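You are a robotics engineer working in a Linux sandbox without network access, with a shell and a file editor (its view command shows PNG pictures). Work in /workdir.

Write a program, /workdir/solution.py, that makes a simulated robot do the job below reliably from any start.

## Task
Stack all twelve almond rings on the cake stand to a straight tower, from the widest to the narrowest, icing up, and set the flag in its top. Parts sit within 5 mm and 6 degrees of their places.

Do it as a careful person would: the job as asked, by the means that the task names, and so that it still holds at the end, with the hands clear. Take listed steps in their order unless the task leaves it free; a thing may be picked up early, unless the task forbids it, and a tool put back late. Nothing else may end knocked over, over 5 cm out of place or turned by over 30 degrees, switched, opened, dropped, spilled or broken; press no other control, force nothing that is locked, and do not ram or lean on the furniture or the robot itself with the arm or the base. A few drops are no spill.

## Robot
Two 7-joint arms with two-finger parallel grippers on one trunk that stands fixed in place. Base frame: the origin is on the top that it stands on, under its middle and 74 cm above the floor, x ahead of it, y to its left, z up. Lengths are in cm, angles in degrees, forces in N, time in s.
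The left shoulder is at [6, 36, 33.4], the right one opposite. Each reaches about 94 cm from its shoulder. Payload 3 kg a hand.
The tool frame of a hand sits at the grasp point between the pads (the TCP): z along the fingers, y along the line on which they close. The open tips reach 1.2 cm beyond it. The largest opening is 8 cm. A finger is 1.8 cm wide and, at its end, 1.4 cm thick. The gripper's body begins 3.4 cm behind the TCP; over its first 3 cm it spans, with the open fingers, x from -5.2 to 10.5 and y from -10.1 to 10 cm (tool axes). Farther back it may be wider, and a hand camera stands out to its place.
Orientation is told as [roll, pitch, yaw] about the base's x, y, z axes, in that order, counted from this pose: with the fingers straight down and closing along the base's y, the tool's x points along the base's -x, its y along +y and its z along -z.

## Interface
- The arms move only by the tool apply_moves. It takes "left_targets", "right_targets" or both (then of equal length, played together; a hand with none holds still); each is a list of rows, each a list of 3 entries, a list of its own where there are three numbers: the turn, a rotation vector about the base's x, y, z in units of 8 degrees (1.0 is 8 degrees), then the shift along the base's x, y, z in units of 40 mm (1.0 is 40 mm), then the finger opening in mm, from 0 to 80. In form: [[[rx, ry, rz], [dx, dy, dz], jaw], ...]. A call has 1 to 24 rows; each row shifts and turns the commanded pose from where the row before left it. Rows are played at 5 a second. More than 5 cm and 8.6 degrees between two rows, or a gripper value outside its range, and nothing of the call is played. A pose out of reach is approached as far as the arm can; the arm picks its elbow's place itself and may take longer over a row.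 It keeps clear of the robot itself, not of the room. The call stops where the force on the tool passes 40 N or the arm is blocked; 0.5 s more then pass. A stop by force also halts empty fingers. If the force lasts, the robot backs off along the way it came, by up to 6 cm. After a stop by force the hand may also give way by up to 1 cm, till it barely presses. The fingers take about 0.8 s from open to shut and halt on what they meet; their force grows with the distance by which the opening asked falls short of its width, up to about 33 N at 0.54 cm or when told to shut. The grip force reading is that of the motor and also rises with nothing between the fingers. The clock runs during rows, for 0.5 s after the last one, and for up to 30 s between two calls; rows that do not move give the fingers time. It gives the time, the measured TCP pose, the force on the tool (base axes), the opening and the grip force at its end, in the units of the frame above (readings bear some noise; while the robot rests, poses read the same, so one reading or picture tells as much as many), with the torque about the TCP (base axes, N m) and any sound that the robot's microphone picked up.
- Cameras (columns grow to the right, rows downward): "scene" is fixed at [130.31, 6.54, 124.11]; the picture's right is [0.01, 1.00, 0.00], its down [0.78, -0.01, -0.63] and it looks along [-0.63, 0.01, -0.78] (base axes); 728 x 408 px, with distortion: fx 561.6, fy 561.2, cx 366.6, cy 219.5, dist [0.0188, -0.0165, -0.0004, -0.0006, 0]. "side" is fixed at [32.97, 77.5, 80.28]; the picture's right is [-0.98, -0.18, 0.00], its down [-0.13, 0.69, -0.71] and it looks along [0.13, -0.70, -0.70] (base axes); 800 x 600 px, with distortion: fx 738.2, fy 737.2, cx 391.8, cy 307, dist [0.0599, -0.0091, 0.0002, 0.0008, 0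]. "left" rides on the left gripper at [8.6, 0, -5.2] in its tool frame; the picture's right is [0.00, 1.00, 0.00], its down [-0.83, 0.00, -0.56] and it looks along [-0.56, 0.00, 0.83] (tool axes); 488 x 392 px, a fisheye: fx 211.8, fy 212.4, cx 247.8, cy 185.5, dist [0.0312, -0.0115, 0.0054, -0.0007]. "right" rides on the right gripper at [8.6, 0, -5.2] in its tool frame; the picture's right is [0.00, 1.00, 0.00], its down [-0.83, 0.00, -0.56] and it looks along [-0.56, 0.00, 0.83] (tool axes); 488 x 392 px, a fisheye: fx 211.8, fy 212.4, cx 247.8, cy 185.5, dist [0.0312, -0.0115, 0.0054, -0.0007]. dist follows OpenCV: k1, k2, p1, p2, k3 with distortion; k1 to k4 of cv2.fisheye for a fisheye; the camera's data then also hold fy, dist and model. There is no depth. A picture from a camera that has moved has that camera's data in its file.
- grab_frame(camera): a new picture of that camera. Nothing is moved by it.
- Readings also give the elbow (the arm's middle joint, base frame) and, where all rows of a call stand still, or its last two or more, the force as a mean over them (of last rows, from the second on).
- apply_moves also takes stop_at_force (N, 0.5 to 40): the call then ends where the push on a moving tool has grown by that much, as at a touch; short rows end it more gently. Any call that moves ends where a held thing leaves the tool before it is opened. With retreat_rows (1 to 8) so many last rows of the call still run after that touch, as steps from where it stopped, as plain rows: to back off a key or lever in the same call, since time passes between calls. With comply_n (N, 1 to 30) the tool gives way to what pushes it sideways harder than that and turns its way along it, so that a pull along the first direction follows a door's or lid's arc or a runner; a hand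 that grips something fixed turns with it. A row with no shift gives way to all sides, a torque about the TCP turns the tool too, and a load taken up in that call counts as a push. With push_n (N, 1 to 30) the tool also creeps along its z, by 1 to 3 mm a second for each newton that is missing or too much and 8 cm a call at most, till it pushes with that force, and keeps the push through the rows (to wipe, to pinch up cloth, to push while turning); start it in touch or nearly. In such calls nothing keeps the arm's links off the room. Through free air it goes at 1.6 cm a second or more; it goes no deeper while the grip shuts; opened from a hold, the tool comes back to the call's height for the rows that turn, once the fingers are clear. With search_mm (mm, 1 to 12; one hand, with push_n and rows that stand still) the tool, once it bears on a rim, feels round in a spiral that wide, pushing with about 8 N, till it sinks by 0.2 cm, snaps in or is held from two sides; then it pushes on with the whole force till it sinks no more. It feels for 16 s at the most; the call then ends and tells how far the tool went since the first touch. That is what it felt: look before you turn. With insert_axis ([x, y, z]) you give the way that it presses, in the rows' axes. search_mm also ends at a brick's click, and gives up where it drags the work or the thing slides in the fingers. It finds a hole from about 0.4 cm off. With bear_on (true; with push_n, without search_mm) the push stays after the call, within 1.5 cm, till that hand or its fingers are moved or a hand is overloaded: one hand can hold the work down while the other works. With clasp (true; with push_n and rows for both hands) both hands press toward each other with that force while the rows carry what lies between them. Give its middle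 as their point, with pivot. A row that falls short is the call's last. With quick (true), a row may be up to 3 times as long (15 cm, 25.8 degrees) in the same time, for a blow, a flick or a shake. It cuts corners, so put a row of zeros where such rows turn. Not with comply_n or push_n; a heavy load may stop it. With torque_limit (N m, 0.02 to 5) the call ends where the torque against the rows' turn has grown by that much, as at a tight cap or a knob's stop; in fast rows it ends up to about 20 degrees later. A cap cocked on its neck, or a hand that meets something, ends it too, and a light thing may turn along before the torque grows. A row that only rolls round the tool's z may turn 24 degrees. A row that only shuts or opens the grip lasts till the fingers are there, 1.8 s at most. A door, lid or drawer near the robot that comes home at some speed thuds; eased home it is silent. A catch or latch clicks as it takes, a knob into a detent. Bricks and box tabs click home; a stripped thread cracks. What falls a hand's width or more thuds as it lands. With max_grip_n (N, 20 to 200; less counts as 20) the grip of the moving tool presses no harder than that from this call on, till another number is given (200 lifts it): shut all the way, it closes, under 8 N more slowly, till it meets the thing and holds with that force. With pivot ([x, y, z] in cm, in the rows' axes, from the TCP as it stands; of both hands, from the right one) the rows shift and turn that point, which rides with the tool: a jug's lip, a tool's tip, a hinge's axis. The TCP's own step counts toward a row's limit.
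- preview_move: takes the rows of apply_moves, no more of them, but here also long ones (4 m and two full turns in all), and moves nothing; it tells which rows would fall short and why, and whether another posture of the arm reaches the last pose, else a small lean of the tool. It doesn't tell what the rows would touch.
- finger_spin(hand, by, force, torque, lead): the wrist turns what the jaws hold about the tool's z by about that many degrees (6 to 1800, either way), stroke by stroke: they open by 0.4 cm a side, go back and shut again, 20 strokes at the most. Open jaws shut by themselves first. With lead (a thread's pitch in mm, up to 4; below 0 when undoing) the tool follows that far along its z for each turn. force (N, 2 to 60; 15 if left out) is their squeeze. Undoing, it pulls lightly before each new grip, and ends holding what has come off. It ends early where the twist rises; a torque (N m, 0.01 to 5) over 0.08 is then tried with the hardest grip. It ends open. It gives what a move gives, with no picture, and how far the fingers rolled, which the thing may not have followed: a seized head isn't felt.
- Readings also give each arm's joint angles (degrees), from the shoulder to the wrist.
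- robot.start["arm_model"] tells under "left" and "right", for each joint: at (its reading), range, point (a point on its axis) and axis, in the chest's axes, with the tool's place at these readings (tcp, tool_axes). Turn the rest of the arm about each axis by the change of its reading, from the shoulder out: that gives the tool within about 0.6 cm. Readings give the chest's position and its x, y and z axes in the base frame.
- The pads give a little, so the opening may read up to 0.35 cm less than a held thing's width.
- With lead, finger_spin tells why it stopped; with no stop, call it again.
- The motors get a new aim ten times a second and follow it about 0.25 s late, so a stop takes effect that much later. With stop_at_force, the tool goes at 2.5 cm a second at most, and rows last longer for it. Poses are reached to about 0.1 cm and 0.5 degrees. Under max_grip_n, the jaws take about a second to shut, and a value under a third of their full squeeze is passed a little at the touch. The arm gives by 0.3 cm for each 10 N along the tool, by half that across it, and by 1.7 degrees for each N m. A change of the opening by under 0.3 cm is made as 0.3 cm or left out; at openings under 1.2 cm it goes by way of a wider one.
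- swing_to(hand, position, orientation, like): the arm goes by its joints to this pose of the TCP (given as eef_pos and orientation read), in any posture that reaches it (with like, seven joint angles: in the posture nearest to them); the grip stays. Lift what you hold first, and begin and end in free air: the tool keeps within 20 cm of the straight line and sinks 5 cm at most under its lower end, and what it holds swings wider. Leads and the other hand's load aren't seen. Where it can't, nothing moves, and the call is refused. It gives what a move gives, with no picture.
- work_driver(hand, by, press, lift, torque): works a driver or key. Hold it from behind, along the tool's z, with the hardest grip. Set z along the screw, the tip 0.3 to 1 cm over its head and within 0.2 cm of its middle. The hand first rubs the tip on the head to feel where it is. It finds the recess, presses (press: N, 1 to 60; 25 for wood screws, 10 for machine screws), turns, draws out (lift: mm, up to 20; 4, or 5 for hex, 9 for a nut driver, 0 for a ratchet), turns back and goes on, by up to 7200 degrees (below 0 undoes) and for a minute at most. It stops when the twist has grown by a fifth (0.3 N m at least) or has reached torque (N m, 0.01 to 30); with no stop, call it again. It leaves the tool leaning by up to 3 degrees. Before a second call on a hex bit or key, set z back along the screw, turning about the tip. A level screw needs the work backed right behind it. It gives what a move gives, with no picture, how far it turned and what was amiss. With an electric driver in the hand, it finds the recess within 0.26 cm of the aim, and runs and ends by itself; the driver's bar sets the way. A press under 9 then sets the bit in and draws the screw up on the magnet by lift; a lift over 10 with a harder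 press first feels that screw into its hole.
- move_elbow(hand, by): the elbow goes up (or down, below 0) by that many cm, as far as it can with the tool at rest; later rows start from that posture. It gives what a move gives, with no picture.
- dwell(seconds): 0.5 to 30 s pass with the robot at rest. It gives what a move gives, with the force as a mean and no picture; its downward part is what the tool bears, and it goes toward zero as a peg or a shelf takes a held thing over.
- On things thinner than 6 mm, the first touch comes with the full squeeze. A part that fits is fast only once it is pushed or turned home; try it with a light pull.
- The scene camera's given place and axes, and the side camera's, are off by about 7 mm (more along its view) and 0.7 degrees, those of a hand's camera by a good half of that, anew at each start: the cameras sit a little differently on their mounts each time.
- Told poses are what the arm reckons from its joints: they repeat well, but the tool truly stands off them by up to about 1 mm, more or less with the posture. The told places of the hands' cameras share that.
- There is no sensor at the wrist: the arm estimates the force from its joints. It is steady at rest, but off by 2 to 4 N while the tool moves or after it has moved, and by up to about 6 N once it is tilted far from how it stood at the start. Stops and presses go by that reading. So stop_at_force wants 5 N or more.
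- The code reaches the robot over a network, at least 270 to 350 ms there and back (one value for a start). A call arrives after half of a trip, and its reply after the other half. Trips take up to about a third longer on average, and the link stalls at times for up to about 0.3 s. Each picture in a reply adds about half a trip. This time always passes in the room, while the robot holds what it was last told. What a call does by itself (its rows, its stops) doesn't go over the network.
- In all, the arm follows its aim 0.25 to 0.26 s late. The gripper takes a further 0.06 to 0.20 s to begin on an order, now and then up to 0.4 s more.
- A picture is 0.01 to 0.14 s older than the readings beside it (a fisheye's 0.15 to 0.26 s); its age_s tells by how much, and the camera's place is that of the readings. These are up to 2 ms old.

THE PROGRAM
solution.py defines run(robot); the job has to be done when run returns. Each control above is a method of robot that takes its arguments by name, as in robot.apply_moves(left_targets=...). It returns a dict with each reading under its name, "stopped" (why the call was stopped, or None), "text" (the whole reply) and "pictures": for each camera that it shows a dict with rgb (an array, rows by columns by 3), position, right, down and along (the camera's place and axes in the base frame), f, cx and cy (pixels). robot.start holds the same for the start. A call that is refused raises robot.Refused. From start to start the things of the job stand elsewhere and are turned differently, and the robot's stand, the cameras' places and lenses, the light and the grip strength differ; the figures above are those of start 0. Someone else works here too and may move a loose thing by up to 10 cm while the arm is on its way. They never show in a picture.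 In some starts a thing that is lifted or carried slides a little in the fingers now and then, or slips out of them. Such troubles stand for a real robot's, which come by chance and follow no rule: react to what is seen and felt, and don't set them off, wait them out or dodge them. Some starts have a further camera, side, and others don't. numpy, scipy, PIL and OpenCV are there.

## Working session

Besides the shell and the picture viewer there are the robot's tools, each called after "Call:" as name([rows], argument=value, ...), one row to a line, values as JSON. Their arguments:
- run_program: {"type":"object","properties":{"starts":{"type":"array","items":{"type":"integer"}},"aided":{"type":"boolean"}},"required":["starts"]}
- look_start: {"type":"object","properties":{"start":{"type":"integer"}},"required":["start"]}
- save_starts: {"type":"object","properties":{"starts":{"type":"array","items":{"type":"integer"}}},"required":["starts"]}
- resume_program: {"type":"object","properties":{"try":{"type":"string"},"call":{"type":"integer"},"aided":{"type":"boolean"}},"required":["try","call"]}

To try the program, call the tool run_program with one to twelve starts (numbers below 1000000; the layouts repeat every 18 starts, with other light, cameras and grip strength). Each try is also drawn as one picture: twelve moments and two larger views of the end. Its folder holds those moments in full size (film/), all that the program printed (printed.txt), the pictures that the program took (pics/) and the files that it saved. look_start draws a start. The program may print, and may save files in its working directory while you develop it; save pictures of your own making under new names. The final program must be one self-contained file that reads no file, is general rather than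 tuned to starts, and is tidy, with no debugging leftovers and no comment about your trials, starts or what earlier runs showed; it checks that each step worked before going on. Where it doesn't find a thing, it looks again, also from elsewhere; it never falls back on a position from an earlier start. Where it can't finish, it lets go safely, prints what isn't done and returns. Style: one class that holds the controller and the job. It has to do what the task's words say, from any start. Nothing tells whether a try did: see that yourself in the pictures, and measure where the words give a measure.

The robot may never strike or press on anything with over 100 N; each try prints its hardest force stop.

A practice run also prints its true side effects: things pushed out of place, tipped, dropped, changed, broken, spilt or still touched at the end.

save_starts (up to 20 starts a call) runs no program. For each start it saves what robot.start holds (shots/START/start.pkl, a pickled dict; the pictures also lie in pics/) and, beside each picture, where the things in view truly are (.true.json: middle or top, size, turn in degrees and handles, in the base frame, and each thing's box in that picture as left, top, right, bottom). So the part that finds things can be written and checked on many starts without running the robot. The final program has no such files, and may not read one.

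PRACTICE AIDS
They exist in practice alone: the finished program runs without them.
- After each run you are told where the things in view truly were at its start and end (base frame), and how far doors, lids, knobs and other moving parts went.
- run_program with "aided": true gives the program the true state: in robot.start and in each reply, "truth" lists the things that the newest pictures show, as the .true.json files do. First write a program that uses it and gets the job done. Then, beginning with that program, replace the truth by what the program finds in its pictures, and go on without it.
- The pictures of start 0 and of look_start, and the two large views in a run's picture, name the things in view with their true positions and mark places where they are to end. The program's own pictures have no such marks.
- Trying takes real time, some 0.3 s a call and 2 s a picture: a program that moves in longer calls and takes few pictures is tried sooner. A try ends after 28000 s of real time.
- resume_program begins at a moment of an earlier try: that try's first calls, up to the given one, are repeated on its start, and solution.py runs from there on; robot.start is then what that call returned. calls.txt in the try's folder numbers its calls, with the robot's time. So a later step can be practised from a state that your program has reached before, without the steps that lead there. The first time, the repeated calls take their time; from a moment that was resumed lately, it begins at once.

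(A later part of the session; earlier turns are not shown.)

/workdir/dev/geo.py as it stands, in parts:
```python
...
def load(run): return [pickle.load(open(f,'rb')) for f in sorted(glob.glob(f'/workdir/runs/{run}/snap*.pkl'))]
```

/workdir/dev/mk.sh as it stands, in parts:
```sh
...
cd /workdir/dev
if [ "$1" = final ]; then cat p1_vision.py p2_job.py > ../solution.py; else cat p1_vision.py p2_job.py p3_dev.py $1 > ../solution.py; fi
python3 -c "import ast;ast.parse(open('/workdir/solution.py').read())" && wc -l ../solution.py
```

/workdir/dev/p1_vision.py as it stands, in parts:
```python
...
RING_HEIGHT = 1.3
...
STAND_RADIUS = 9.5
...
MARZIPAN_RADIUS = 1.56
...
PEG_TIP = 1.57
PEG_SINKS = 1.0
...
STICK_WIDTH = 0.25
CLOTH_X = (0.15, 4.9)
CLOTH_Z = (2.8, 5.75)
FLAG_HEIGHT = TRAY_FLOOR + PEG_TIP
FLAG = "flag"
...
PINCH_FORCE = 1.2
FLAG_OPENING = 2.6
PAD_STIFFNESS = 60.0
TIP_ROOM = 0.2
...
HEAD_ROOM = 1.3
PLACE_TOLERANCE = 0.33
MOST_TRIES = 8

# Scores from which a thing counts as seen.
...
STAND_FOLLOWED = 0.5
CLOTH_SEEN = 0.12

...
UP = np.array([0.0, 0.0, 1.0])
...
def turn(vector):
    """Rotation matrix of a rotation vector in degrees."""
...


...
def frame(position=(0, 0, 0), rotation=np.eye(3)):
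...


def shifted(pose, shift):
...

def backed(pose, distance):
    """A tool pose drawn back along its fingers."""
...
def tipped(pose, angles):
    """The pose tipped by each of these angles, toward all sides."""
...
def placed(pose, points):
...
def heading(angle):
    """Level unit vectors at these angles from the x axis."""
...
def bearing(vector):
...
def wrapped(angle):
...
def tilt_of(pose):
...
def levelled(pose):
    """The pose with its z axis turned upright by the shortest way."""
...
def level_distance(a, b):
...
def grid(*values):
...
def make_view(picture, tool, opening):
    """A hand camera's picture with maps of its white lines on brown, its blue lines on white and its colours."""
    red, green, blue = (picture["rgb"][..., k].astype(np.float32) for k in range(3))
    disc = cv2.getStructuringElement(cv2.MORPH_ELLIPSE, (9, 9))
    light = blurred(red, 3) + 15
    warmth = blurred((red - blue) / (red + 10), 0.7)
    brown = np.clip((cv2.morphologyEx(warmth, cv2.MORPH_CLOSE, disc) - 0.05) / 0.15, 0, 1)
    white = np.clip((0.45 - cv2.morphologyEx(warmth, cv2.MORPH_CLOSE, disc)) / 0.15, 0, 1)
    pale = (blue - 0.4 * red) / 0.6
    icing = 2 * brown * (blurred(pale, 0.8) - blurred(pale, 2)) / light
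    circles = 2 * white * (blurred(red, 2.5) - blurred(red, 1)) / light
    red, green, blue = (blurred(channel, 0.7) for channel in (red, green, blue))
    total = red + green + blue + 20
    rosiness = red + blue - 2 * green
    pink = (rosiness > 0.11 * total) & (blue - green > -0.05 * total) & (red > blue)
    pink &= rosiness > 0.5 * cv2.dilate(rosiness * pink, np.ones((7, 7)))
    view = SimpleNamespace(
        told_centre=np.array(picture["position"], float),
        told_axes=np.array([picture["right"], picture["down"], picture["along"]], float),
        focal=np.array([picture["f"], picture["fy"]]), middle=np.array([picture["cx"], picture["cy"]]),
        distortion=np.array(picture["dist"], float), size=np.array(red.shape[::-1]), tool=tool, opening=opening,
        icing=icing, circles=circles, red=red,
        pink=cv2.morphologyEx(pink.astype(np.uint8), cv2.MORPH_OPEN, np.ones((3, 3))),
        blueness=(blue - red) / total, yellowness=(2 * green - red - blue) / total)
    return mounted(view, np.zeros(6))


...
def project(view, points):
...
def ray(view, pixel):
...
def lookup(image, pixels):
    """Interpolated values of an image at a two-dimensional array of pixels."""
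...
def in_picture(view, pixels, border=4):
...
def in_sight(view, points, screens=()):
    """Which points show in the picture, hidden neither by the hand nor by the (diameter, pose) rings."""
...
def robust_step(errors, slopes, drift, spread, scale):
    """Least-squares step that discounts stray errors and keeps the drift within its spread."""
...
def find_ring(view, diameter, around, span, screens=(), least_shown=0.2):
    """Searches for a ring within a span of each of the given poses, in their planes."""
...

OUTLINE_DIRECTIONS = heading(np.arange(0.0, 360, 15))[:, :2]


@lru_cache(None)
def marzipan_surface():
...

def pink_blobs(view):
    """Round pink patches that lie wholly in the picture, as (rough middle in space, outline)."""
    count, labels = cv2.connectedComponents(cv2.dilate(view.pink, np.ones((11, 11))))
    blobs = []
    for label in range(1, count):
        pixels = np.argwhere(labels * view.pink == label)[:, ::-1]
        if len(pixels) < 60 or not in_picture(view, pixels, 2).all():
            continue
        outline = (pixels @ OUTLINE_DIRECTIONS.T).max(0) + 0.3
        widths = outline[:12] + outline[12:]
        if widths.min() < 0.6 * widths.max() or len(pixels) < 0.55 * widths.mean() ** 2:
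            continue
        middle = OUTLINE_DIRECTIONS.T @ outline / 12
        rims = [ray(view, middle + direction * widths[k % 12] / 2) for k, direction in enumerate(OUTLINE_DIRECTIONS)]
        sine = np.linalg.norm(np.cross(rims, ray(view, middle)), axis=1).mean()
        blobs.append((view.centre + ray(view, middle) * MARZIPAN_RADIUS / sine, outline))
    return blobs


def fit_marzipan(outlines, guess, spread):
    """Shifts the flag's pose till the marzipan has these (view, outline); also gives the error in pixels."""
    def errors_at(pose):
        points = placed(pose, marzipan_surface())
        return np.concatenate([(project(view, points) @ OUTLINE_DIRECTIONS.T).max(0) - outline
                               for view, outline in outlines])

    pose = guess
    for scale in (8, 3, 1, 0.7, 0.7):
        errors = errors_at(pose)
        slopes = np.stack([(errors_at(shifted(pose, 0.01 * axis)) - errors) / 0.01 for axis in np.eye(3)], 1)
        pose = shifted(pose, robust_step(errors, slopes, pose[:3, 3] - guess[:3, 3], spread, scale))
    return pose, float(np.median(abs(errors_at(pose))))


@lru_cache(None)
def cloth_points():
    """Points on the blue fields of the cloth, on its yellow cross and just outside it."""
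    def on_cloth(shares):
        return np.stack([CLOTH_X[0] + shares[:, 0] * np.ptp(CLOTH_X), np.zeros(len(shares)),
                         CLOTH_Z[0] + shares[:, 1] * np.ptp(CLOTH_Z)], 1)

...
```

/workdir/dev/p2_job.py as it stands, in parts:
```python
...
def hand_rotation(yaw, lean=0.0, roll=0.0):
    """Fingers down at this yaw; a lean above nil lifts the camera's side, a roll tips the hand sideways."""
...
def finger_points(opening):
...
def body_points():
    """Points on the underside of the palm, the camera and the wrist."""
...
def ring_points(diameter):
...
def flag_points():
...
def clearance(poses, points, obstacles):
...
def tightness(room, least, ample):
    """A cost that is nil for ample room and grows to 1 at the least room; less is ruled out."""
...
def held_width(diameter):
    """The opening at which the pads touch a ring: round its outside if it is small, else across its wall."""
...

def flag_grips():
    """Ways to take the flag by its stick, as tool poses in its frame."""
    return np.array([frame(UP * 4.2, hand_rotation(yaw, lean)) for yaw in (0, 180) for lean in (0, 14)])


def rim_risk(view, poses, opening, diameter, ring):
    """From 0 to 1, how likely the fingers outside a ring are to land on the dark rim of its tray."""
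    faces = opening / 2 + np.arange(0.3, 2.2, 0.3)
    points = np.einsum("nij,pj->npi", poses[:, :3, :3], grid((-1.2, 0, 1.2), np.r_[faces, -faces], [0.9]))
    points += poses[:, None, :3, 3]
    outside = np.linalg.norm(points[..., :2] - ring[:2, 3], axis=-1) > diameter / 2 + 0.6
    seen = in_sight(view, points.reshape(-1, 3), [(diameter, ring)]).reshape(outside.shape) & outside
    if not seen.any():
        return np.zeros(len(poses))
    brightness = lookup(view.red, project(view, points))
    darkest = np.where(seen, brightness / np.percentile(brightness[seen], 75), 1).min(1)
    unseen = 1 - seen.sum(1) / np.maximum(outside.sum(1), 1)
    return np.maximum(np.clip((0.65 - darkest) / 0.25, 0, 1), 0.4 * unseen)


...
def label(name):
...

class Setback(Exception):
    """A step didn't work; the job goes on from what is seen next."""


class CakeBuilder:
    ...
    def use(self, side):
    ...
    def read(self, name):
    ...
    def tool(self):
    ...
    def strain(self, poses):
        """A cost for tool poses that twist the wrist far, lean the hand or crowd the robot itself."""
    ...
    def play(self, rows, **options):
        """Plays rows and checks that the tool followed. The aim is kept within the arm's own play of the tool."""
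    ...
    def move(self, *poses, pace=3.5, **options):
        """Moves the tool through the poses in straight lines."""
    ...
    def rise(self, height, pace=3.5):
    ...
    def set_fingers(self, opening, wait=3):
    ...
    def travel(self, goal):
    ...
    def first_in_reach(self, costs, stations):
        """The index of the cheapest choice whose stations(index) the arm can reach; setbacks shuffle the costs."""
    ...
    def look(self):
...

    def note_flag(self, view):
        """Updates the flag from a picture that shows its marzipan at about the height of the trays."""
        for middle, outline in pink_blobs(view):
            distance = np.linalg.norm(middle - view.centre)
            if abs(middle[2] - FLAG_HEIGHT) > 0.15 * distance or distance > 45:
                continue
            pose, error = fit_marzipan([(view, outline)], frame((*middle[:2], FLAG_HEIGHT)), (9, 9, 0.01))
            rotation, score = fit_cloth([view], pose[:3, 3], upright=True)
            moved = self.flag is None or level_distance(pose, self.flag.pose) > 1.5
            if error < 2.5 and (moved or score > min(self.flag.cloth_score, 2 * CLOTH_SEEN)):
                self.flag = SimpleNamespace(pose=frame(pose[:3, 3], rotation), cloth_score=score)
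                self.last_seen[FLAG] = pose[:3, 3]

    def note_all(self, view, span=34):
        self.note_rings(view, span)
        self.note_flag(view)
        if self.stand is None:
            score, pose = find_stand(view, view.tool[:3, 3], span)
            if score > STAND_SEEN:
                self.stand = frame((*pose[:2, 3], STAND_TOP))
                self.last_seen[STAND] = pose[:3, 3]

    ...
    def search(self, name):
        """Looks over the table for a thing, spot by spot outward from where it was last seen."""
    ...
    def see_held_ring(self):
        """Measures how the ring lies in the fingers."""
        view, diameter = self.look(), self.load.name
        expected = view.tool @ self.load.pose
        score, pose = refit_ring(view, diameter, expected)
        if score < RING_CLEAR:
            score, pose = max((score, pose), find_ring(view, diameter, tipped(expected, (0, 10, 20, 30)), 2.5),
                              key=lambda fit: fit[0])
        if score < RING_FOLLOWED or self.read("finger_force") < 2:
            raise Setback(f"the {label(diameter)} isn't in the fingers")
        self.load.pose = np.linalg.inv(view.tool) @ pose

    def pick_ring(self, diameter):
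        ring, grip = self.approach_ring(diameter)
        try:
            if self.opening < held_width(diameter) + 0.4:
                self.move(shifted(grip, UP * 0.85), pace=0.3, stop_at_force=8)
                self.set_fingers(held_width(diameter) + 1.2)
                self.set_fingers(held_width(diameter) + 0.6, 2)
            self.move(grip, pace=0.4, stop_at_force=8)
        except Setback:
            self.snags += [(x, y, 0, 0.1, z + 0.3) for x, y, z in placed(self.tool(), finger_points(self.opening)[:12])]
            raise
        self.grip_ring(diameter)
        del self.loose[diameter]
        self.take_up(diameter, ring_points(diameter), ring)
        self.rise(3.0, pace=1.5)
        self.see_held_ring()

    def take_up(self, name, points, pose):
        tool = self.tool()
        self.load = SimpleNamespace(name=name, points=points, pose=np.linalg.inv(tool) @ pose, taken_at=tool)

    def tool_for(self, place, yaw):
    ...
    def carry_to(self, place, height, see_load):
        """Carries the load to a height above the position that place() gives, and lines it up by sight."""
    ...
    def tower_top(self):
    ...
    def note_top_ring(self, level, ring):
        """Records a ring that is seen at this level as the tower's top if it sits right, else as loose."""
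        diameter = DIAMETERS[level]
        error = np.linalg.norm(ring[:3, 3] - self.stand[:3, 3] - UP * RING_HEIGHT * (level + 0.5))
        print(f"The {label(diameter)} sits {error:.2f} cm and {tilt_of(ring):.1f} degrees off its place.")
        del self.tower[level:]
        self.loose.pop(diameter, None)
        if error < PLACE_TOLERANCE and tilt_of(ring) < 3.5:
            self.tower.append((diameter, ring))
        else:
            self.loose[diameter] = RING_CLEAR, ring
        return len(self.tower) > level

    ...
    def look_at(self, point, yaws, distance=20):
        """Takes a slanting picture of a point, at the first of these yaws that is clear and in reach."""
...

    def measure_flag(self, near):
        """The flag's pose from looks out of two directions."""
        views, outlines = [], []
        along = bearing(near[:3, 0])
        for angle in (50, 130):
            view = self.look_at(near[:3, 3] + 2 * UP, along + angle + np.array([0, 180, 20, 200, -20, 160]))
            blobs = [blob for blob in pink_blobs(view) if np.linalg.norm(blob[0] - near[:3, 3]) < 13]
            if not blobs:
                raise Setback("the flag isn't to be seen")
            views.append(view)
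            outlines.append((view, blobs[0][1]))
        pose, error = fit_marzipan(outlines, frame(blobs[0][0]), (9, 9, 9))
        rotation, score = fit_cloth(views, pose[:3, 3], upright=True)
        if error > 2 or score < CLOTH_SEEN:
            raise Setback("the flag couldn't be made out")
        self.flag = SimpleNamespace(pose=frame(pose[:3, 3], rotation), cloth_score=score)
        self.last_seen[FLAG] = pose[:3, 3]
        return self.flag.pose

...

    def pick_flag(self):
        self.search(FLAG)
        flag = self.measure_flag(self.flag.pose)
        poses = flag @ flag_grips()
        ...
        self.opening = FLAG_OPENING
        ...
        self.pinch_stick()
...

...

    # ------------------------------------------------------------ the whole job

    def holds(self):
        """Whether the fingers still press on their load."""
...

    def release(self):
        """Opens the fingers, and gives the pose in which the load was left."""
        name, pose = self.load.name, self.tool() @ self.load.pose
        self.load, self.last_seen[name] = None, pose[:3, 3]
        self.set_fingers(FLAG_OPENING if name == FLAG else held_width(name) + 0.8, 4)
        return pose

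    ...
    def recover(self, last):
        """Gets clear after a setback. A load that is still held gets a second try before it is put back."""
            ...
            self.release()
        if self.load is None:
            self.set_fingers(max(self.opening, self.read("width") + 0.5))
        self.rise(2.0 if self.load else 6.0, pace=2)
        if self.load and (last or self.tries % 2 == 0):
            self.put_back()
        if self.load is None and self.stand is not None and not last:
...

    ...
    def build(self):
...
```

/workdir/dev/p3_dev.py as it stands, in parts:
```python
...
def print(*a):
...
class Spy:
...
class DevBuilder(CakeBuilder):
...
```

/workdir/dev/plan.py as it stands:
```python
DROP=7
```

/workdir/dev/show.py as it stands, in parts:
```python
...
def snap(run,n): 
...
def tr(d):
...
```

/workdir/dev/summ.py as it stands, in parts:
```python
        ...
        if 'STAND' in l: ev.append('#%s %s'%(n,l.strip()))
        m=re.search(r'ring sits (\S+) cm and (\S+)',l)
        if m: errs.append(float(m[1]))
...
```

View /workdir/my/show.png

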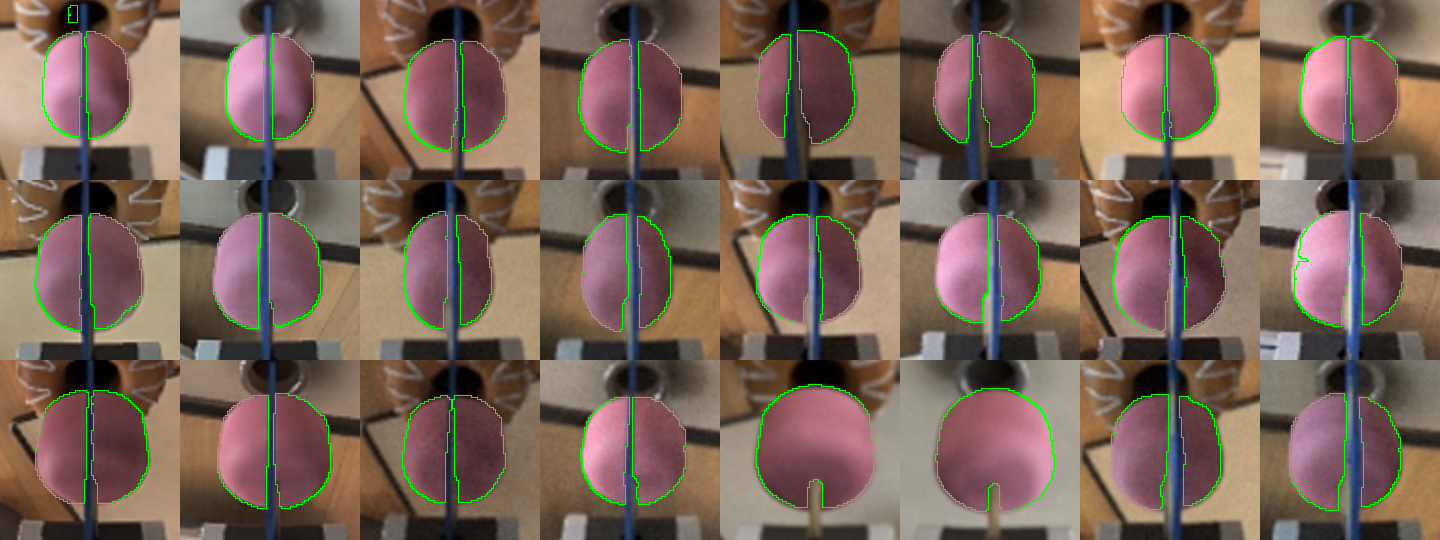

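```bash
cd /workdir/dev; cp p1_vision.py p1_v2.py; cp p2_job.py p2_v2.py; python3 - <<'E'
s=open('p1_vision.py').read()
a=s.index('def pink_blobs')
s=s[:a]+'''def pink_blobs(view):
    """Roundish pink patches that lie wholly in the picture, as (rough middle in space, outline).

    An outline tells how far the patch reaches in each direction. It is NaN where the cloth may hide the edge.
    """
    count, labels = cv2.connectedComponents(cv2.dilate(view.pink, np.ones((11, 11))))
    near_cloth = cv2.dilate(np.maximum(view.blue, view.yellow), np.ones((7, 7))) > 0.8
    blobs = []
    for patch in range(1, count):
        pixels = np.argwhere(labels * view.pink == patch)[:, ::-1]
        if len(pixels) < 60 or not in_picture(view, pixels, 2).all():
            continue
        reach = pixels @ OUTLINE_DIRECTIONS.T
        outline = reach.max(0) + 0.3
        widths = outline[:12] + outline[12:]
        middle = OUTLINE_DIRECTIONS.T @ outline / 12
        rims = [ray(view, middle + direction * widths[k % 12] / 2) for k, direction in enumerate(OUTLINE_DIRECTIONS)]
        sine = np.percentile(np.linalg.norm(np.cross(rims, ray(view, middle)), axis=1), 75)
        columns, rows = pixels[reach.argmax(0)].T
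        outline[near_cloth[rows, columns]] = np.nan
        if widths.min() > 0.45 * widths.max() and len(pixels) > 0.5 * widths.mean() ** 2 and np.isnan(outline).sum() < 16:
            blobs.append((view.centre + ray(view, middle) * MARZIPAN_RADIUS / sine, outline))
    return blobs


def fit_marzipan(outlines, guess, spread):
    """Shifts the flag's pose till the marzipan has these (view, outline); also gives the error in pixels."""
    def errors_at(pose):
        points = placed(pose, marzipan_surface())
        errors = np.concatenate([(project(view, points) @ OUTLINE_DIRECTIONS.T).max(0) - outline
                                 for view, outline in outlines])
        return errors[np.isfinite(errors)]

    pose = guess
    for scale in (8, 3, 1, 0.7, 0.7):
        errors = errors_at(pose)
        slopes = np.stack([(errors_at(shifted(pose, 0.01 * axis)) - errors) / 0.01 for axis in np.eye(3)], 1)
        pose = shifted(pose, robust_step(errors, slopes, pose[:3, 3] - guess[:3, 3], spread, scale))
    return pose, float(np.median(abs(errors_at(pose))))


@lru_cache(None)
def cloth_points(count):
    """About this many points on the blue fields of the cloth, on its yellow cross and just outside it."""
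    shares = np.random.default_rng(0).uniform((-0.12, -0.2), (1.12, 1.2), (count, 2))
    points = np.insert((CLOTH_X[0], CLOTH_Z[0]) + shares * np.ptp((CLOTH_X, CLOTH_Z), axis=1), 1, 0, axis=1)
    inside = (abs(shares - 0.5) < 0.5).all(1)
    cross = inside & (abs(shares - (6 / 16, 5 / 10)) < (1 / 16, 1 / 10)).any(1)
    return points[inside & ~cross], points[cross], points[~inside]


def cloth_scores(views, position, rotations, count):
    """How like the flag's cloth the pictures look for each of these rotations, from about 0 to 1."""
    scores = np.zeros(len(rotations))
    for view in views:
        fields, cross, outside = (project(view, position + points @ rotations.transpose(0, 2, 1))
                                  for points in cloth_points(count))
        scores += (lookup(view.blue, fields).mean(1) + 0.5 * lookup(view.yellow - view.blue, cross).mean(1)
                   - 0.7 * lookup(view.blue, outside).mean(1))
    return scores / (1.5 * len(views))


def fit_cloth(views, position, rotations):
    """The flag's pose about its marzipan, searched for near these rotations, and its score."""
    scores = cloth_scores(views, position, rotations, 60)
    for step, kept, count in ((5, 40, 100), (2.5, 20, 200), (1.2, 8, 600), (0.6, 4, 1500), (0.6, 2, 1500)):
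        nudges = turn(grid(*[(-step, 0, step)] * 3))
        rotations = (nudges[:, None] @ rotations[np.argsort(-scores)[:kept]]).reshape(-1, 3, 3)
        scores = cloth_scores(views, position, rotations, count)
    return frame(position, rotations[np.argmax(scores)]), float(scores.max())


def fit_flag(outlines, middle):
    """The flag's pose from (view, outline) of its marzipan, the cloth's score, and the outlines' error."""
    views = [view for view, _ in outlines]
    pose, _ = fit_marzipan(outlines, frame(middle), (9, 9, 9))
    upright = turn(np.arange(0.0, 360, 5)[:, None] * UP)
    pose, _ = fit_cloth(views, pose[:3, 3], np.vstack([upright, Rotation.random(12000, random_state=0).as_matrix()]))
    pose, error = fit_marzipan(outlines, pose, (9, 9, 9))
    return *fit_cloth(views, pose[:3, 3], pose[None, :3, :3]), error
'''
s=s.replace("blueness=(blue - red) / total, yellowness=(2 * green - red - blue) / total)","blue=np.clip(((blue - red) / total + 0.02) / 0.14, 0, 1),\n        yellow=np.clip((2 * green - red - blue) / total / 0.1, 0, 1))")
open('p1_vision.py','w').write(s)
E
cat > t28.py <<'E'
from show import *
for run in sorted(glob.glob('/workdir/runs/049_*')+glob.glob('/workdir/runs/038_*')):
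    run=run.split('/')[-1]; line=''; O=[]
    for f in sorted(glob.glob(f'/workdir/runs/{run}/snap*.pkl'))[-14:]:
        d,v=snap(run,int(f[-7:-4])); T=tr(d).get(6.5)
        if not T: continue
        c=T['centre']-1.65*heading(T['yaw'])-2.23*UP
        B=[b for b in pink_blobs(v) if np.linalg.norm(b[0]-c)<4]
        if d['tag'][-2]=='measure_flag':
            O.append((v,B[0][1]))
            if len(O)==2:
                t=time.time(); p,sc,e=fit_flag(O,B[0][0]); O=[]
                line+=' | %s tilt %.1f/%s yaw %+.0f sc %.2f e%.1f'%((p[:3,3]-c).round(2),tilt_of(p),T.get('tilt'),wrapped(bearing(p[:3,0])-T['yaw']),sc,e)
        elif d['tag'][-1]=='see_marzipan' and d['load'] and run[:3]=='049':
            p,e=fit_marzipan([(v,B[0][1])],v.tool@d['load']['pose'],(.3,.3,.3)); line+=' H%s n%d'%((v.tool[:3,:3].T@(p[:3,3]-c)).round(2),np.isnan(B[0][1]).sum())
    print(run,line,round(time.time()-t,1))
E
timeout 500 python3 t28.py
```

```text
038_start10  | [ 0.06  0.15 -0.11] tilt 0.6/0 yaw +1 sc 0.60 e0.3 | [ 0.1   0.18 -0.09] tilt 0.7/1 yaw +1 sc 0.78 e0.3 0.5
038_start11  | [-0.2  -0.14  0.09] tilt 1.3/0 yaw +1 sc 0.76 e0.3 | [-0.24 -0.08  0.12] tilt 1.7/1 yaw +0 sc 0.75 e0.5 0.4
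038_start13  | [-0.24  0.01 -0.22] tilt 0.5/0 yaw +0 sc 0.59 e0.4 | [-0.14  0.09 -0.17] tilt 1.6/1 yaw +1 sc 0.68 e0.4 0.5
038_start15  | [-0.12  0.1   0.05] tilt 1.3/0 yaw +1 sc 0.77 e0.3 | [-0.14  0.16  0.08] tilt 1.5/1 yaw -0 sc 0.77 e0.3 0.4
038_start16  | [-0.2   0.03 -0.06] tilt 0.2/0 yaw -1 sc 0.74 e0.2 | [-0.22  0.03 -0.05] tilt 1.2/0 yaw +1 sc 0.84 e0.3 0.5
038_start9  | [-0.23 -0.   -0.02] tilt 0.8/0 yaw +1 sc 0.79 e0.2 | [-0.11  0.02 -0.01] tilt 1.5/1 yaw +1 sc 0.79 e0.5 0.4
049_start17  | [-0.24  0.05  0.03] tilt 0.9/0 yaw +2 sc 0.79 e0.2 H[ 0.03 -0.13  0.06] n0 H[-0.02 -0.12  0.09] n1 | [-0.21  0.02  0.07] tilt 0.2/1 yaw +1 sc 0.80 e0.4 0.5
049_start19  | [-0.16  0.08  0.04] tilt 1.1/0 yaw +1 sc 0.75 e0.2 H[ 0.18 -0.13 -0.14] n1 H[ 0.08 -0.08 -0.22] n1 | [-0.18  0.15  0.05] tilt 1.4/1 yaw +1 sc 0.81 e0.3 0.5
049_start20  | [0.06 0.03 0.08] tilt 0.8/0 yaw +1 sc 0.80 e0.4 H[ 0.25  0.08 -0.24] n1 H[ 0.34  0.02 -0.2 ] n0 | [0.03 0.01 0.08] tilt 1.9/1 yaw +1 sc 0.80 e0.5 0.5
049_start21  | [-0.04 -0.02  0.09] tilt 1.1/0 yaw +1 sc 0.77 e0.3 H[ 0.17  0.06 -0.17] n1 H[ 0.24  0.1  -0.15] n2 | [-0.09 -0.    0.01] tilt 1.7/0 yaw +1 sc 0.76 e0.5 0.5
049_start30  | [-0.05 -0.11 -0.1 ] tilt 0.6/0 yaw +0 sc 0.71 e0.2 H[ 0.    0.09 -0.04] n0 H[0.09 0.12 0.02] n0 | [ 0.05 -0.14  0.03] tilt 1.3/0 yaw +1 sc 0.60 e0.6 0.5
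049_start9  | [-0.25 -0.02  0.08] tilt 0.6/0 yaw +1 sc 0.79 e0.2 H[ 0.01 -0.22 -0.07] n7 H[ 0.   -0.1  -0.03] n7 | [-0.21 -0.02  0.06] tilt 0.5/0 yaw +2 sc 0.73 e0.3 H[-0.03 -0.2  -0.02] n0 H[-0.1  -0.15  0.09] n0 | [-0.25  0.05  0.04] tilt 0.2/1 yaw +1 sc 0.81 e0.3 0.5
```

```bash
cd /workdir/dev; python3 - <<'E'
s=open('p1_vision.py').read()
s=s.replace('''    upright = turn(np.arange(0.0, 360, 5)[:, None] * UP)
    pose, _ = fit_cloth(views, pose[:3, 3], np.vstack([upright, Rotation.random(12000, random_state=0).as_matrix()]))''','''    pose, _ = fit_cloth(views, pose[:3, 3], np.vstack([UPRIGHT, Rotation.random(12000, random_state=0).as_matrix()]))''')
s=s.replace('''OUTLINE_DIRECTIONS = heading(np.arange(0.0, 360, 15))[:, :2]
''','''OUTLINE_DIRECTIONS = heading(np.arange(0.0, 360, 15))[:, :2]
UPRIGHT = turn(np.arange(0.0, 360, 5)[:, None] * UP)
''')
s=s.replace("FLAG_OPENING = 2.6\n","PINCH_STROKE = 2.35\n").replace("CLOTH_SEEN = 0.12","CLOTH_SEEN = 0.3").replace("PLACE_TOLERANCE = 0.33\n","PLACE_TOLERANCE = 0.33\nTILT_TOLERANCE = 4.0\n")
open('p1_vision.py','w').write(s)

s=open('p2_job.py').read()
a=s.index('def flag_grips'); b=s.index('def rim_risk')
s=s[:a]+'''def flag_grips():
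    """Ways to take the flag, as (tool pose in its frame, width): by its stick or, lying flat, by its marzipan."""
    leans = [(180, lean) for lean in range(0, 71, 14)] + [(0, lean) for lean in range(-56, 15, 14)]
    grips = [(frame(UP * 4.2, hand_rotation(yaw, lean)), STICK_WIDTH) for yaw, lean in leans]
    return grips + [(backed(frame(UP * 0.7, hand_rotation(yaw, 76)), 0.4), 2 * MARZIPAN_RADIUS)
                    for yaw in range(60, 301, 10)]


'''+s[b:]
a=s.index('    def note_flag'); b=s.index('    def note_all')
s=s[:a]+'''    def note_flag(self, view):
        """Updates the flag from a picture that shows its marzipan over the stand or at the height of the trays."""
        for middle, outline in pink_blobs(view):
            distance = np.linalg.norm(middle - view.centre)
            if abs(middle[2] - FLAG_HEIGHT) < 0.15 * distance < 7:
                middle[2] = FLAG_HEIGHT
            elif self.stand is None or level_distance(frame(middle), self.stand) > STAND_RADIUS:
                continue
            pose, error = fit_marzipan([(view, outline)], frame(middle), (9, 9, 0.01))
            pose, score = fit_cloth([view], pose[:3, 3], UPRIGHT)
            moved = self.flag is None or level_distance(pose, self.flag.pose) > 1.5
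            if error < 2.5 and (moved or score > min(self.flag.cloth_score, 2 * CLOTH_SEEN)):
                self.record_flag(pose, score)

    def record_flag(self, pose, cloth_score):
        self.flag, self.last_seen[FLAG] = SimpleNamespace(pose=pose, cloth_score=cloth_score), pose[:3, 3]

'''+s[b:]
a=s.index('    def measure_flag'); b=s.index('    # ------------------------------------------------------------ the whole job')
s=s[:a]+'''    def measure_flag(self):
        """Measures the flag's pose from looks out of two directions."""
        near, outlines = self.flag.pose, []
        for angle in bearing(near[:3, 0]) + np.array([50, 130]):
            view = self.look_at(near[:3, 3] + 2 * UP, angle + np.array([0, 180, 20, 200, -20, 160]))
            blobs = [blob for blob in pink_blobs(view) if np.linalg.norm(blob[0] - near[:3, 3]) < 13]
            outlines += [(view, outline) for _, outline in blobs[:1]]
        if len(outlines) < 2:
            self.flag = None
            raise Setback("the flag isn't to be seen")
        pose, score, error = fit_flag(outlines, blobs[0][0])
        self.record_flag(pose, score)
        if error > 2 or score < CLOTH_SEEN:
            raise Setback("the flag couldn't be made out")
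        return pose

    def see_marzipan(self, expected):
        """The flag's pose near an expected one, from a new picture; None where it isn't there."""
        for middle, outline in pink_blobs(self.look()):
            if np.linalg.norm(middle - expected[:3, 3]) < 3:
                return fit_marzipan([(self.view, outline)], expected, (0.3, 0.3, 0.3))[0]
        return None

    def see_held_flag(self):
        pose = self.see_marzipan(self.tool() @ self.load.pose)
        if pose is None:
            raise Setback("the flag isn't in the fingers")
        self.load.pose = np.linalg.inv(self.tool()) @ pose

    def pinch(self, width):
        """Shuts the fingers on a part of the flag by a hair, since a firm pinch squashes the marzipan."""
        for opening in width - np.linspace(0, 0.025 if width == STICK_WIDTH else 0.15, 20):
            with suppress(Setback):
                if self.set_fingers(opening, 4)[1] > PINCH_FORCE:
                    return
            self.set_fingers(width + PINCH_STROKE, 2)
        raise Setback("the fingers didn't get hold of the flag")

    def flag_seat(self):
        return self.tower_top() + UP * (PEG_TIP - PEG_SINKS)

    def check_flag(self):
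        """Measures the flag and notes whether it sits right in the tower's top."""
        flag = self.measure_flag()
        error = np.linalg.norm(flag[:3, 3] - self.flag_seat())
        print(f"The flag is {error:.2f} cm and {tilt_of(flag):.1f} degrees off its place.")
        self.flag_is_set = error < PLACE_TOLERANCE + 0.1 and tilt_of(flag) < TILT_TOLERANCE
        return levelled(flag) if tilt_of(flag) < 2.5 else flag

    def pick_flag(self, flag):
        grips, widths = zip(*flag_grips())
        poses, obstacles = flag @ np.array(grips), self.obstacles(without=FLAG)
        costs = self.strain(poses) + 8 * tightness(clearance(poses, body_points(), obstacles), 0.5, 3)
        for index, (grip, width) in enumerate(zip(grips, widths)):
            fingers = clearance(poses[[index]], finger_points(width + PINCH_STROKE), obstacles)[0]
            costs[index] += (180 - tilt_of(grip)) / 10 + 3 * tightness(fingers, 0.1, 0.6)
        index = self.first_in_reach(costs, lambda index: [backed(poses[index], 5), poses[index]])
        self.opening = widths[index] + PINCH_STROKE
        self.travel(backed(poses[index], 5))
        seen = self.see_marzipan(flag)
        if seen is None or level_distance(seen, flag) > 0.6:
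            raise Setback("the flag isn't where it was")
        grip = shifted(poses[index], seen[:3, 3] - flag[:3, 3])
        self.move(backed(grip, 4), grip, pace=0.5, stop_at_force=8)
        self.pinch(widths[index])
        self.flag = None
        self.take_up(FLAG, flag_points(), seen, widths[index] + PINCH_STROKE)
        self.rise(3.0, pace=1.0)
        self.see_held_flag()

    def place_flag(self):
        goal = self.carry_to(self.flag_seat, PEG_SINKS + HEAD_ROOM + 0.2, self.see_held_flag)
        self.move(shifted(goal, UP * (PEG_SINKS + 0.4)), pace=0.6)
        with suppress(Setback):
            self.move(shifted(goal, UP * 0.04), pace=0.3, stop_at_force=6)
        self.record_flag(self.release(), 1.0)
        self.move(backed(self.aim, 5), pace=1.5)
        self.check_flag()
        if not self.flag_is_set:
            raise Setback("the flag doesn't sit right")

'''+s[b:]
s=s.replace('''        name, pose = self.load.name, self.tool() @ self.load.pose
        self.load, self.last_seen[name] = None, pose[:3, 3]
        self.set_fingers(FLAG_OPENING if name == FLAG else held_width(name) + 0.8, 4)
''','''        load, pose = self.load, self.tool() @ self.load.pose
        self.load, self.last_seen[load.name] = None, pose[:3, 3]
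        self.set_fingers(load.freed_at, 4)
''')
s=s.replace('''    def take_up(self, name, points, pose):
        tool = self.tool()
        self.load = SimpleNamespace(name=name, points=points, pose=np.linalg.inv(tool) @ pose, taken_at=tool)
''','''    def take_up(self, name, points, pose, freed_at):
        """Notes a load: its outer points, its pose in the hand, and the opening that sets it free."""
        self.load = SimpleNamespace(name=name, points=points, pose=np.linalg.inv(self.tool()) @ pose,
                                    freed_at=freed_at, taken_at=self.tool())
''')
s=s.replace("self.take_up(diameter, ring_points(diameter), ring)","self.take_up(diameter, ring_points(diameter), ring, held_width(diameter) + 0.8)")
s=s.replace('''        else:
            if self.load is None:
                self.pick_flag()
            self.place_flag()
''','''        elif self.load is None:
            self.search(FLAG)
            flag = self.check_flag()
            if not self.flag_is_set:
                self.pick_flag(flag)
                self.place_flag()
        else:
            self.place_flag()
''')
s=s.replace("tilt_of(ring) < 3.5:","tilt_of(ring) < TILT_TOLERANCE:")
s=s.replace('''            score, pose = max((score, pose), find_ring(view, diameter, tipped(expected, (0, 10, 20, 30)), 2.5),
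                              key=lambda fit: fit[0])
''','''            around = [shifted(pose, UP * slide) for slide in (0, -0.6, -1.2, 0.6) for pose in tipped(expected, (0, 10, 20))]
            score, pose = max((score, pose), find_ring(view, diameter, around, 2.5), key=lambda fit: fit[0])
''')
open('p2_job.py','w').write(s)
s=open('p3_dev.py').read()
s=s.replace('''    def pick_flag(self):
        print('== flag'); super().pick_flag()''','''    def pick_flag(self, flag):
        print('== flag', flag[:3].round(2).tolist()); super().pick_flag(flag)''')
open('p3_dev.py','w').write(s)
E
cat > e23.py <<'E'
def restore(robot, run, n):
    import pickle
    d = pickle.load(open(f'/workdir/runs/{run}/snap{n:03d}.pkl', 'rb'))
    if 'arm_model' not in robot.start: robot.start['arm_model'] = pickle.load(open('/workdir/shots/17/start.pkl', 'rb'))['arm_model']
    spy = Spy(robot); s = spy.job = DevBuilder(spy); s.use(d['cam']); s.mounts[d['cam']] = d['mount']; s.stand, s.tower = d['stand'], d['tower']
    if d['load']: s.load = SimpleNamespace(**{'freed_at': 2.6, **d['load']}); s.opening = 0.25
    return s
def run(robot):
    s = restore(robot, '049_start17', 84)
    route = s.route(frame((37.1, 6.7, 26.3), hand_rotation(DROP[1])))
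    rows = s.rows(route, 3.5, 8)
    for r in rows[DROP[0]:]: r[2] = 26
    with suppress(Setback): s.play(rows[:DROP[0] + 4])
    s.release(); s.recover(False)
    try: s.build()
    except SystemError: builtins.print('HARNESS LIMIT')
E
echo "DROP=(7,-150)" > plan.py; cat p1_vision.py p2_job.py p3_dev.py plan.py e23.py > ../solution.py
```

```text
(no output)
```

Call:
resume_program(try="049_start17", call=302, aided=true)

```text
start 17: the program ran to its end; ended at 705 s after 136 calls; force stops 0; side effects: none; picture: runs/053_start17/film.png
truly, at the start (base frame, cm): china cake stand middle [37.1, 6.7, 1.7], turned 45.0 degrees; almond ring middle [10.2, -16.3, 1.1], turned 45.0 degrees; almond ring middle [60.5, 35.7, 1.1], turned 74.0 degrees; almond ring middle [30.1, -16.0, 1.1], turned 119.0 degrees; almond ring middle [58.5, 16.1, 1.1], turned 148.0 degrees; almond ring middle [70.6, 24.6, 1.1], turned -175.0 degrees; almond ring middle [20.2, -4.2, 1.1], turned -130.0 degrees; almond ring middle [47.9, 28.7, 1.1], turned -101.0 degrees; almond ring middle [20.7, -28.6, 1.1], turned 62.0 degrees; almond ring middle [10.2, -16.3, 1.1], turned -19.0 degrees; almond ring middle [60.5, 35.7, 1.1], turned 10.0 degrees; almond ring middle [30.1, -16.0, 1.1], turned 55.0 degrees; almond ring middle [58.5, 16.1, 1.1], turned 84.0 degrees; marzipan top with flag middle [50.0, 19.6, 4.2], turned 47.0 degrees; almond ring tray middle [58.8, 25.9, 0.7], turned 37.0 degrees
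truly, at the end (base frame, cm): china cake stand middle [37.1, 6.7, 1.7], turned 45.0 degrees; almond ring middle [37.2, 6.8, 4.1], turned 147.0 degrees; almond ring middle [37.2, 6.7, 5.4], turned 37.0 degrees; almond ring middle [37.1, 6.8, 6.7], turned 140.0 degrees; almond ring middle [37.1, 6.8, 8.0], turned 119.0 degrees; almond ring middle [37.1, 6.8, 9.3], turned 156.0 degrees; almond ring middle [37.1, 6.8, 10.5], turned -102.0 degrees; almond ring middle [37.1, 6.8, 11.8], turned -130.0 degrees; almond ring middle [37.2, 6.8, 13.1], turned 90.0 degrees; almond ring middle [37.1, 6.7, 14.4], turned 18.0 degrees; almond ring middle [37.1, 6.8, 15.7], turned -40.0 degrees; almond ring middle [37.1, 6.8, 17.0], turned 72.0 degrees; almond ring middle [37.2, 6.8, 18.3], turned 70.0 degrees; marzipan top with flag middle [49.7, 16.9, 2.3], turned 21.0 degrees; almond ring tray middle [58.8, 25.9, 0.7], turned 37.0 degrees
The flag is 22.21 cm and 47.2 degrees off its place.
Setback: the flag isn't in the fingers.
Setback: the flag isn't in the fingers.
The flag is 22.19 cm and 47.5 degrees off its place.
Setback: the flag isn't in the fingers.
Setback: the flag isn't in the fingers.
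The flag is 22.23 cm and 47.9 degrees off its place.
Setback: the flag isn't in the fingers.
Setback: the flag isn't in the fingers.
The flag is 22.20 cm and 47.8 degrees off its place.
Setback: the flag isn't in the fingers.
Setback: the flag isn't in the fingers.
Not done: 0 rings aren't stacked, and the flag isn't set.
```

```bash
cd /workdir/dev; head -40 ../runs/053_start17/log.txt | cut -c1-170; python3 show.py 053_start17 2 3 4 5 6 7
```

```text
   !! 465.4 None | heard thud | clock: 465.4
      mv#1 t465 11 [37.13, 6.65, 25.88] [0.0, 0.2, -149.9] w 2.55 0.0 F [0.7, -1.2, 0.0] q [18, -16, 25, 147, 9, 49, -113] pv 0
      mv#2 t467 4 [37.14, 6.66, 25.87] [0.0, -0.1, -149.9] w 2.55 0.0 F [1.6, -0.9, -0.5] q [18, -16, 25, 147, 9, 49, -114] pv 0
      mv#3 t469 3 [37.14, 6.66, 25.87] [0.0, -0.1, -149.9] w 3.05 0.1 F [1.5, -1.1, -0.7] q [18, -16, 25, 147, 9, 49, -114] pv 0
      mv#4 t470 5 [37.11, 6.63, 31.84] [0.0, -0.1, -149.9] w 3.05 0.1 F [1.3, -0.8, -0.6] q [19, -22, 23, 142, 10, 59, -114] pv 0
      mv#6 t474 15 [37.18, 0.36, 28.22] [0.0, 19.9, -88.2] w 3.05 0.1 F [-0.8, -0.2, 1.1] q [6, 0, 47, 124, -12, 73, -30] pv 1
      snap 0 ['check_tower', 'look_down_at']
    check_tower find_ring 1.0 (array([37.05,  6.82, 18.08]), np.float64(1.2))
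The 5.2 cm ring sits 0.28 cm and 1.2 degrees off its place.
      mv#9 t477 4 [37.21, 0.35, 27.5] [0.0, 19.9, -88.2] w 3.05 0.1 F [-0.3, -1.1, 0.7] q [6, 1, 47, 125, -12, 72, -30] pv 1
      snap 1 ['search', 'look_down_at']
      seen  | stand [37.   6.8] | flag (array([47.3, 15.2,  2. ]), 21, 0.05)
      mv#12 t481 12 [48.2, 17.66, 15.38] [-0.3, 0.0, -108.6] w 3.05 0.0 F [0.4, 0.3, 0.2] q [-6, 4, 29, 145, -3, 32, -83] pv 1
      snap 2 ['measure_flag', 'look_at']
      mv#15 t486 16 [49.91, 14.77, 15.35] [0.0, -0.1, 171.4] w 3.05 0.1 F [0.8, -0.6, -0.2] q [-9, 9, 34, 140, -9, 34, -156] pv 1
      snap 3 ['measure_flag', 'look_at']
The flag is 22.21 cm and 47.2 degrees off its place.
== flag [[0.64, -0.45, 0.62, 47.43], [0.24, 0.89, 0.39, 15.27], [-0.73, -0.1, 0.68, 1.91]]
      mv#18 t490 9 [50.17, 17.59, 9.67] [6.0, -4.9, -153.4] w 2.55 0.0 F [2.1, -1.1, 0.1] q [-12, 17, 32, 142, -2, 23, -133] pv 1
      snap 4 ['pick_flag', 'see_marzipan']
      mv#20 t493 11 [50.2, 17.01, 4.9] [6.0, -4.9, -153.5] w 2.55 0.1 F [1.4, -0.4, 0.7] q [-6, 25, 25, 140, -9, 16, -128] pv 0
      mv#21 t496 4 [50.21, 17.0, 4.89] [6.0, -4.9, -153.5] w 0.31 0.0 F [1.4, -0.5, 0.9] q [-6, 25, 25, 140, -9, 16, -128] pv 0
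      mv#22 t498 2 [50.2, 17.0, 4.89] [6.0, -4.9, -153.5] w 2.6 0.1 F [1.2, -0.3, 0.5] q [-6, 25, 25, 140, -9, 16, -128] pv 0
      mv#23 t501 4 [50.2, 16.99, 4.88] [6.0, -4.9, -153.5] w 0.31 0.0 F [1.3, -0.4, 0.8] q [-6, 25, 25, 140, -9, 16, -128] pv 0
      mv#24 t502 2 [50.2, 16.99, 4.87] [6.0, -4.9, -153.5] w 2.63 0.0 F [1.3, -0.5, 0.9] q [-6, 25, 25, 140, -9, 16, -128] pv 0
      mv#25 t506 4 [50.2, 16.99, 4.86] [6.0, -4.9, -153.5] w 0.31 0.0 F [1.3, -0.2, 0.8] q [-6, 25, 25, 140, -9, 16, -128] pv 0
      mv#26 t507 2 [50.2, 16.99, 4.86] [6.0, -4.9, -153.5] w 2.63 0.1 F [1.3, -0.4, 0.7] q [-6, 25, 25, 140, -9, 16, -128] pv 0
      mv#27 t510 4 [50.2, 16.98, 4.85] [6.0, -4.9, -153.5] w 0.25 2.3 F [1.4, -0.4, 0.8] q [-6, 25, 25, 140, -9, 16, -128] pv 0
      TRUE 6.5 [50.0, 16.6, 2.3] -> [50.0, 16.6, 5.3] tilt 47 yaw 21.0
      mv#28 t512 5 [50.17, 17.03, 7.84] [6.0, -4.9, -153.5] w 0.25 3.4 F [2.1, -0.4, -0.6] q [-10, 20, 29, 142, -6, 20, -130] pv 0
      snap 5 ['see_held_flag', 'see_marzipan']
Setback: the flag isn't in the fingers.
      TRUE 6.5 [50.0, 16.6, 5.3] -> [49.9, 16.6, 7.4] tilt 47 yaw 21.0
      mv#30 t514 3 [50.17, 17.0, 9.86] [6.1, -4.9, -153.5] w 0.25 3.7 F [1.3, -0.9, 0.0] q [-12, 17, 32, 142, -3, 23, -132] pv 0
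      TRUE 6.5 [49.9, 16.6, 7.4] -> [38.4, 7.5, 24.3] tilt 1 yaw 28.0
      mv#32 t517 14 [37.02, 6.72, 26.26] [0.3, 42.2, -152.0] w 0.25 3.2 F [-1.5, -0.3, 0.4] q [-6, -32, 62, 153, -22, 38, -82] pv 1
      snap 6 ['see_held_flag', 'see_marzipan']
Setback: the flag isn't in the fingers.
      TRUE 6.5 [38.4, 7.5, 24.3] -> [38.4, 7.5, 26.3] tilt 1 yaw 28.0
      mv#34 t519 3 [37.02, 6.76, 28.28] [0.3, 42.1, -152.1] w 0.25 3.1 F [-1.5, -0.6, -1.6] q [-4, -34, 59, 153, -19, 40, -85] pv 0
```

View /workdir/my/show.png

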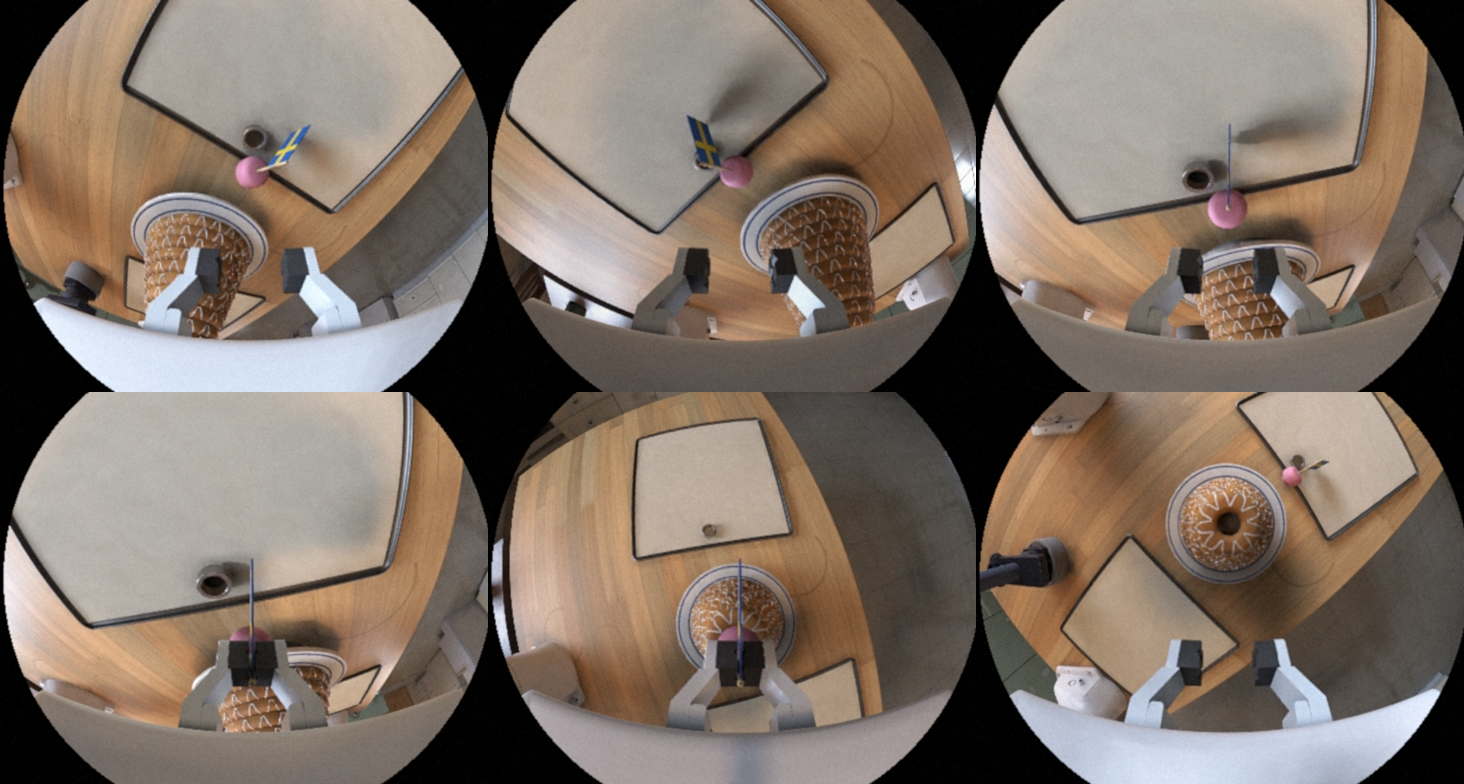

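```bash
cd /workdir/dev; python3 - <<'E'
s=open('p2_job.py').read()
s=s.replace('''    def see_held_flag(self):
        pose = self.see_marzipan(self.tool() @ self.load.pose)
        if pose is None:
            raise Setback("the flag isn't in the fingers")
''','''    def see_held_flag(self):
        """Measures how the flag hangs in the fingers; where they hide its marzipan, their force has to tell."""
        expected = self.tool() @ self.load.pose
        pose = self.see_marzipan(expected)
        if in_sight(self.view, placed(expected, marzipan_surface())).mean() < 0.95:
            pose = expected
        if pose is None or not self.holds():
            raise Setback("the flag isn't in the fingers")
''')
s=s.replace('''        error = np.linalg.norm(ring[:3, 3] - self.stand[:3, 3] - UP * RING_HEIGHT * (level + 0.5))
        print(f"The {label(diameter)} sits {error:.2f} cm and {tilt_of(ring):.1f} degrees off its place.")
        del self.tower[level:]
        self.loose.pop(diameter, None)
        if error < PLACE_TOLERANCE and tilt_of(ring) < TILT_TOLERANCE:
''','''        del self.tower[level:]
        self.loose.pop(diameter, None)
        if sits_right(diameter, ring, self.tower_top() + UP * RING_HEIGHT / 2):
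''')
s=s.replace('''        error = np.linalg.norm(flag[:3, 3] - self.flag_seat())
        print(f"The flag is {error:.2f} cm and {tilt_of(flag):.1f} degrees off its place.")
        self.flag_is_set = error < PLACE_TOLERANCE + 0.1 and tilt_of(flag) < TILT_TOLERANCE
''','''        self.flag_is_set = sits_right(FLAG, flag, self.flag_seat())
''')
s=s.replace('''class Setback(Exception):''','''def sits_right(name, pose, place):
    error = pose[:3, 3] - place
    print(f"The {label(name)} is {np.linalg.norm(error):.2f} cm and {tilt_of(pose):.1f} degrees off its place.")
    return np.hypot(*error[:2]) < PLACE_TOLERANCE and abs(error[2]) < 0.45 and tilt_of(pose) < TILT_TOLERANCE


class Setback(Exception):''')
open('p2_job.py','w').write(s)
s=open('summ.py').read().replace(r"ring sits (\S+) cm and (\S+)",r"ring (?:sits|is) (\S+) cm and (\S+)")
open('summ.py','w').write(s)
E
sed -i 's/^PLACE_TOLERANCE = 0.33/PLACE_TOLERANCE = 0.35/' p1_vision.py
echo "DROP=(7,-150)" > plan.py; cat p1_vision.py p2_job.py p3_dev.py plan.py e23.py > ../solution.py
```

```text
(no output)
```

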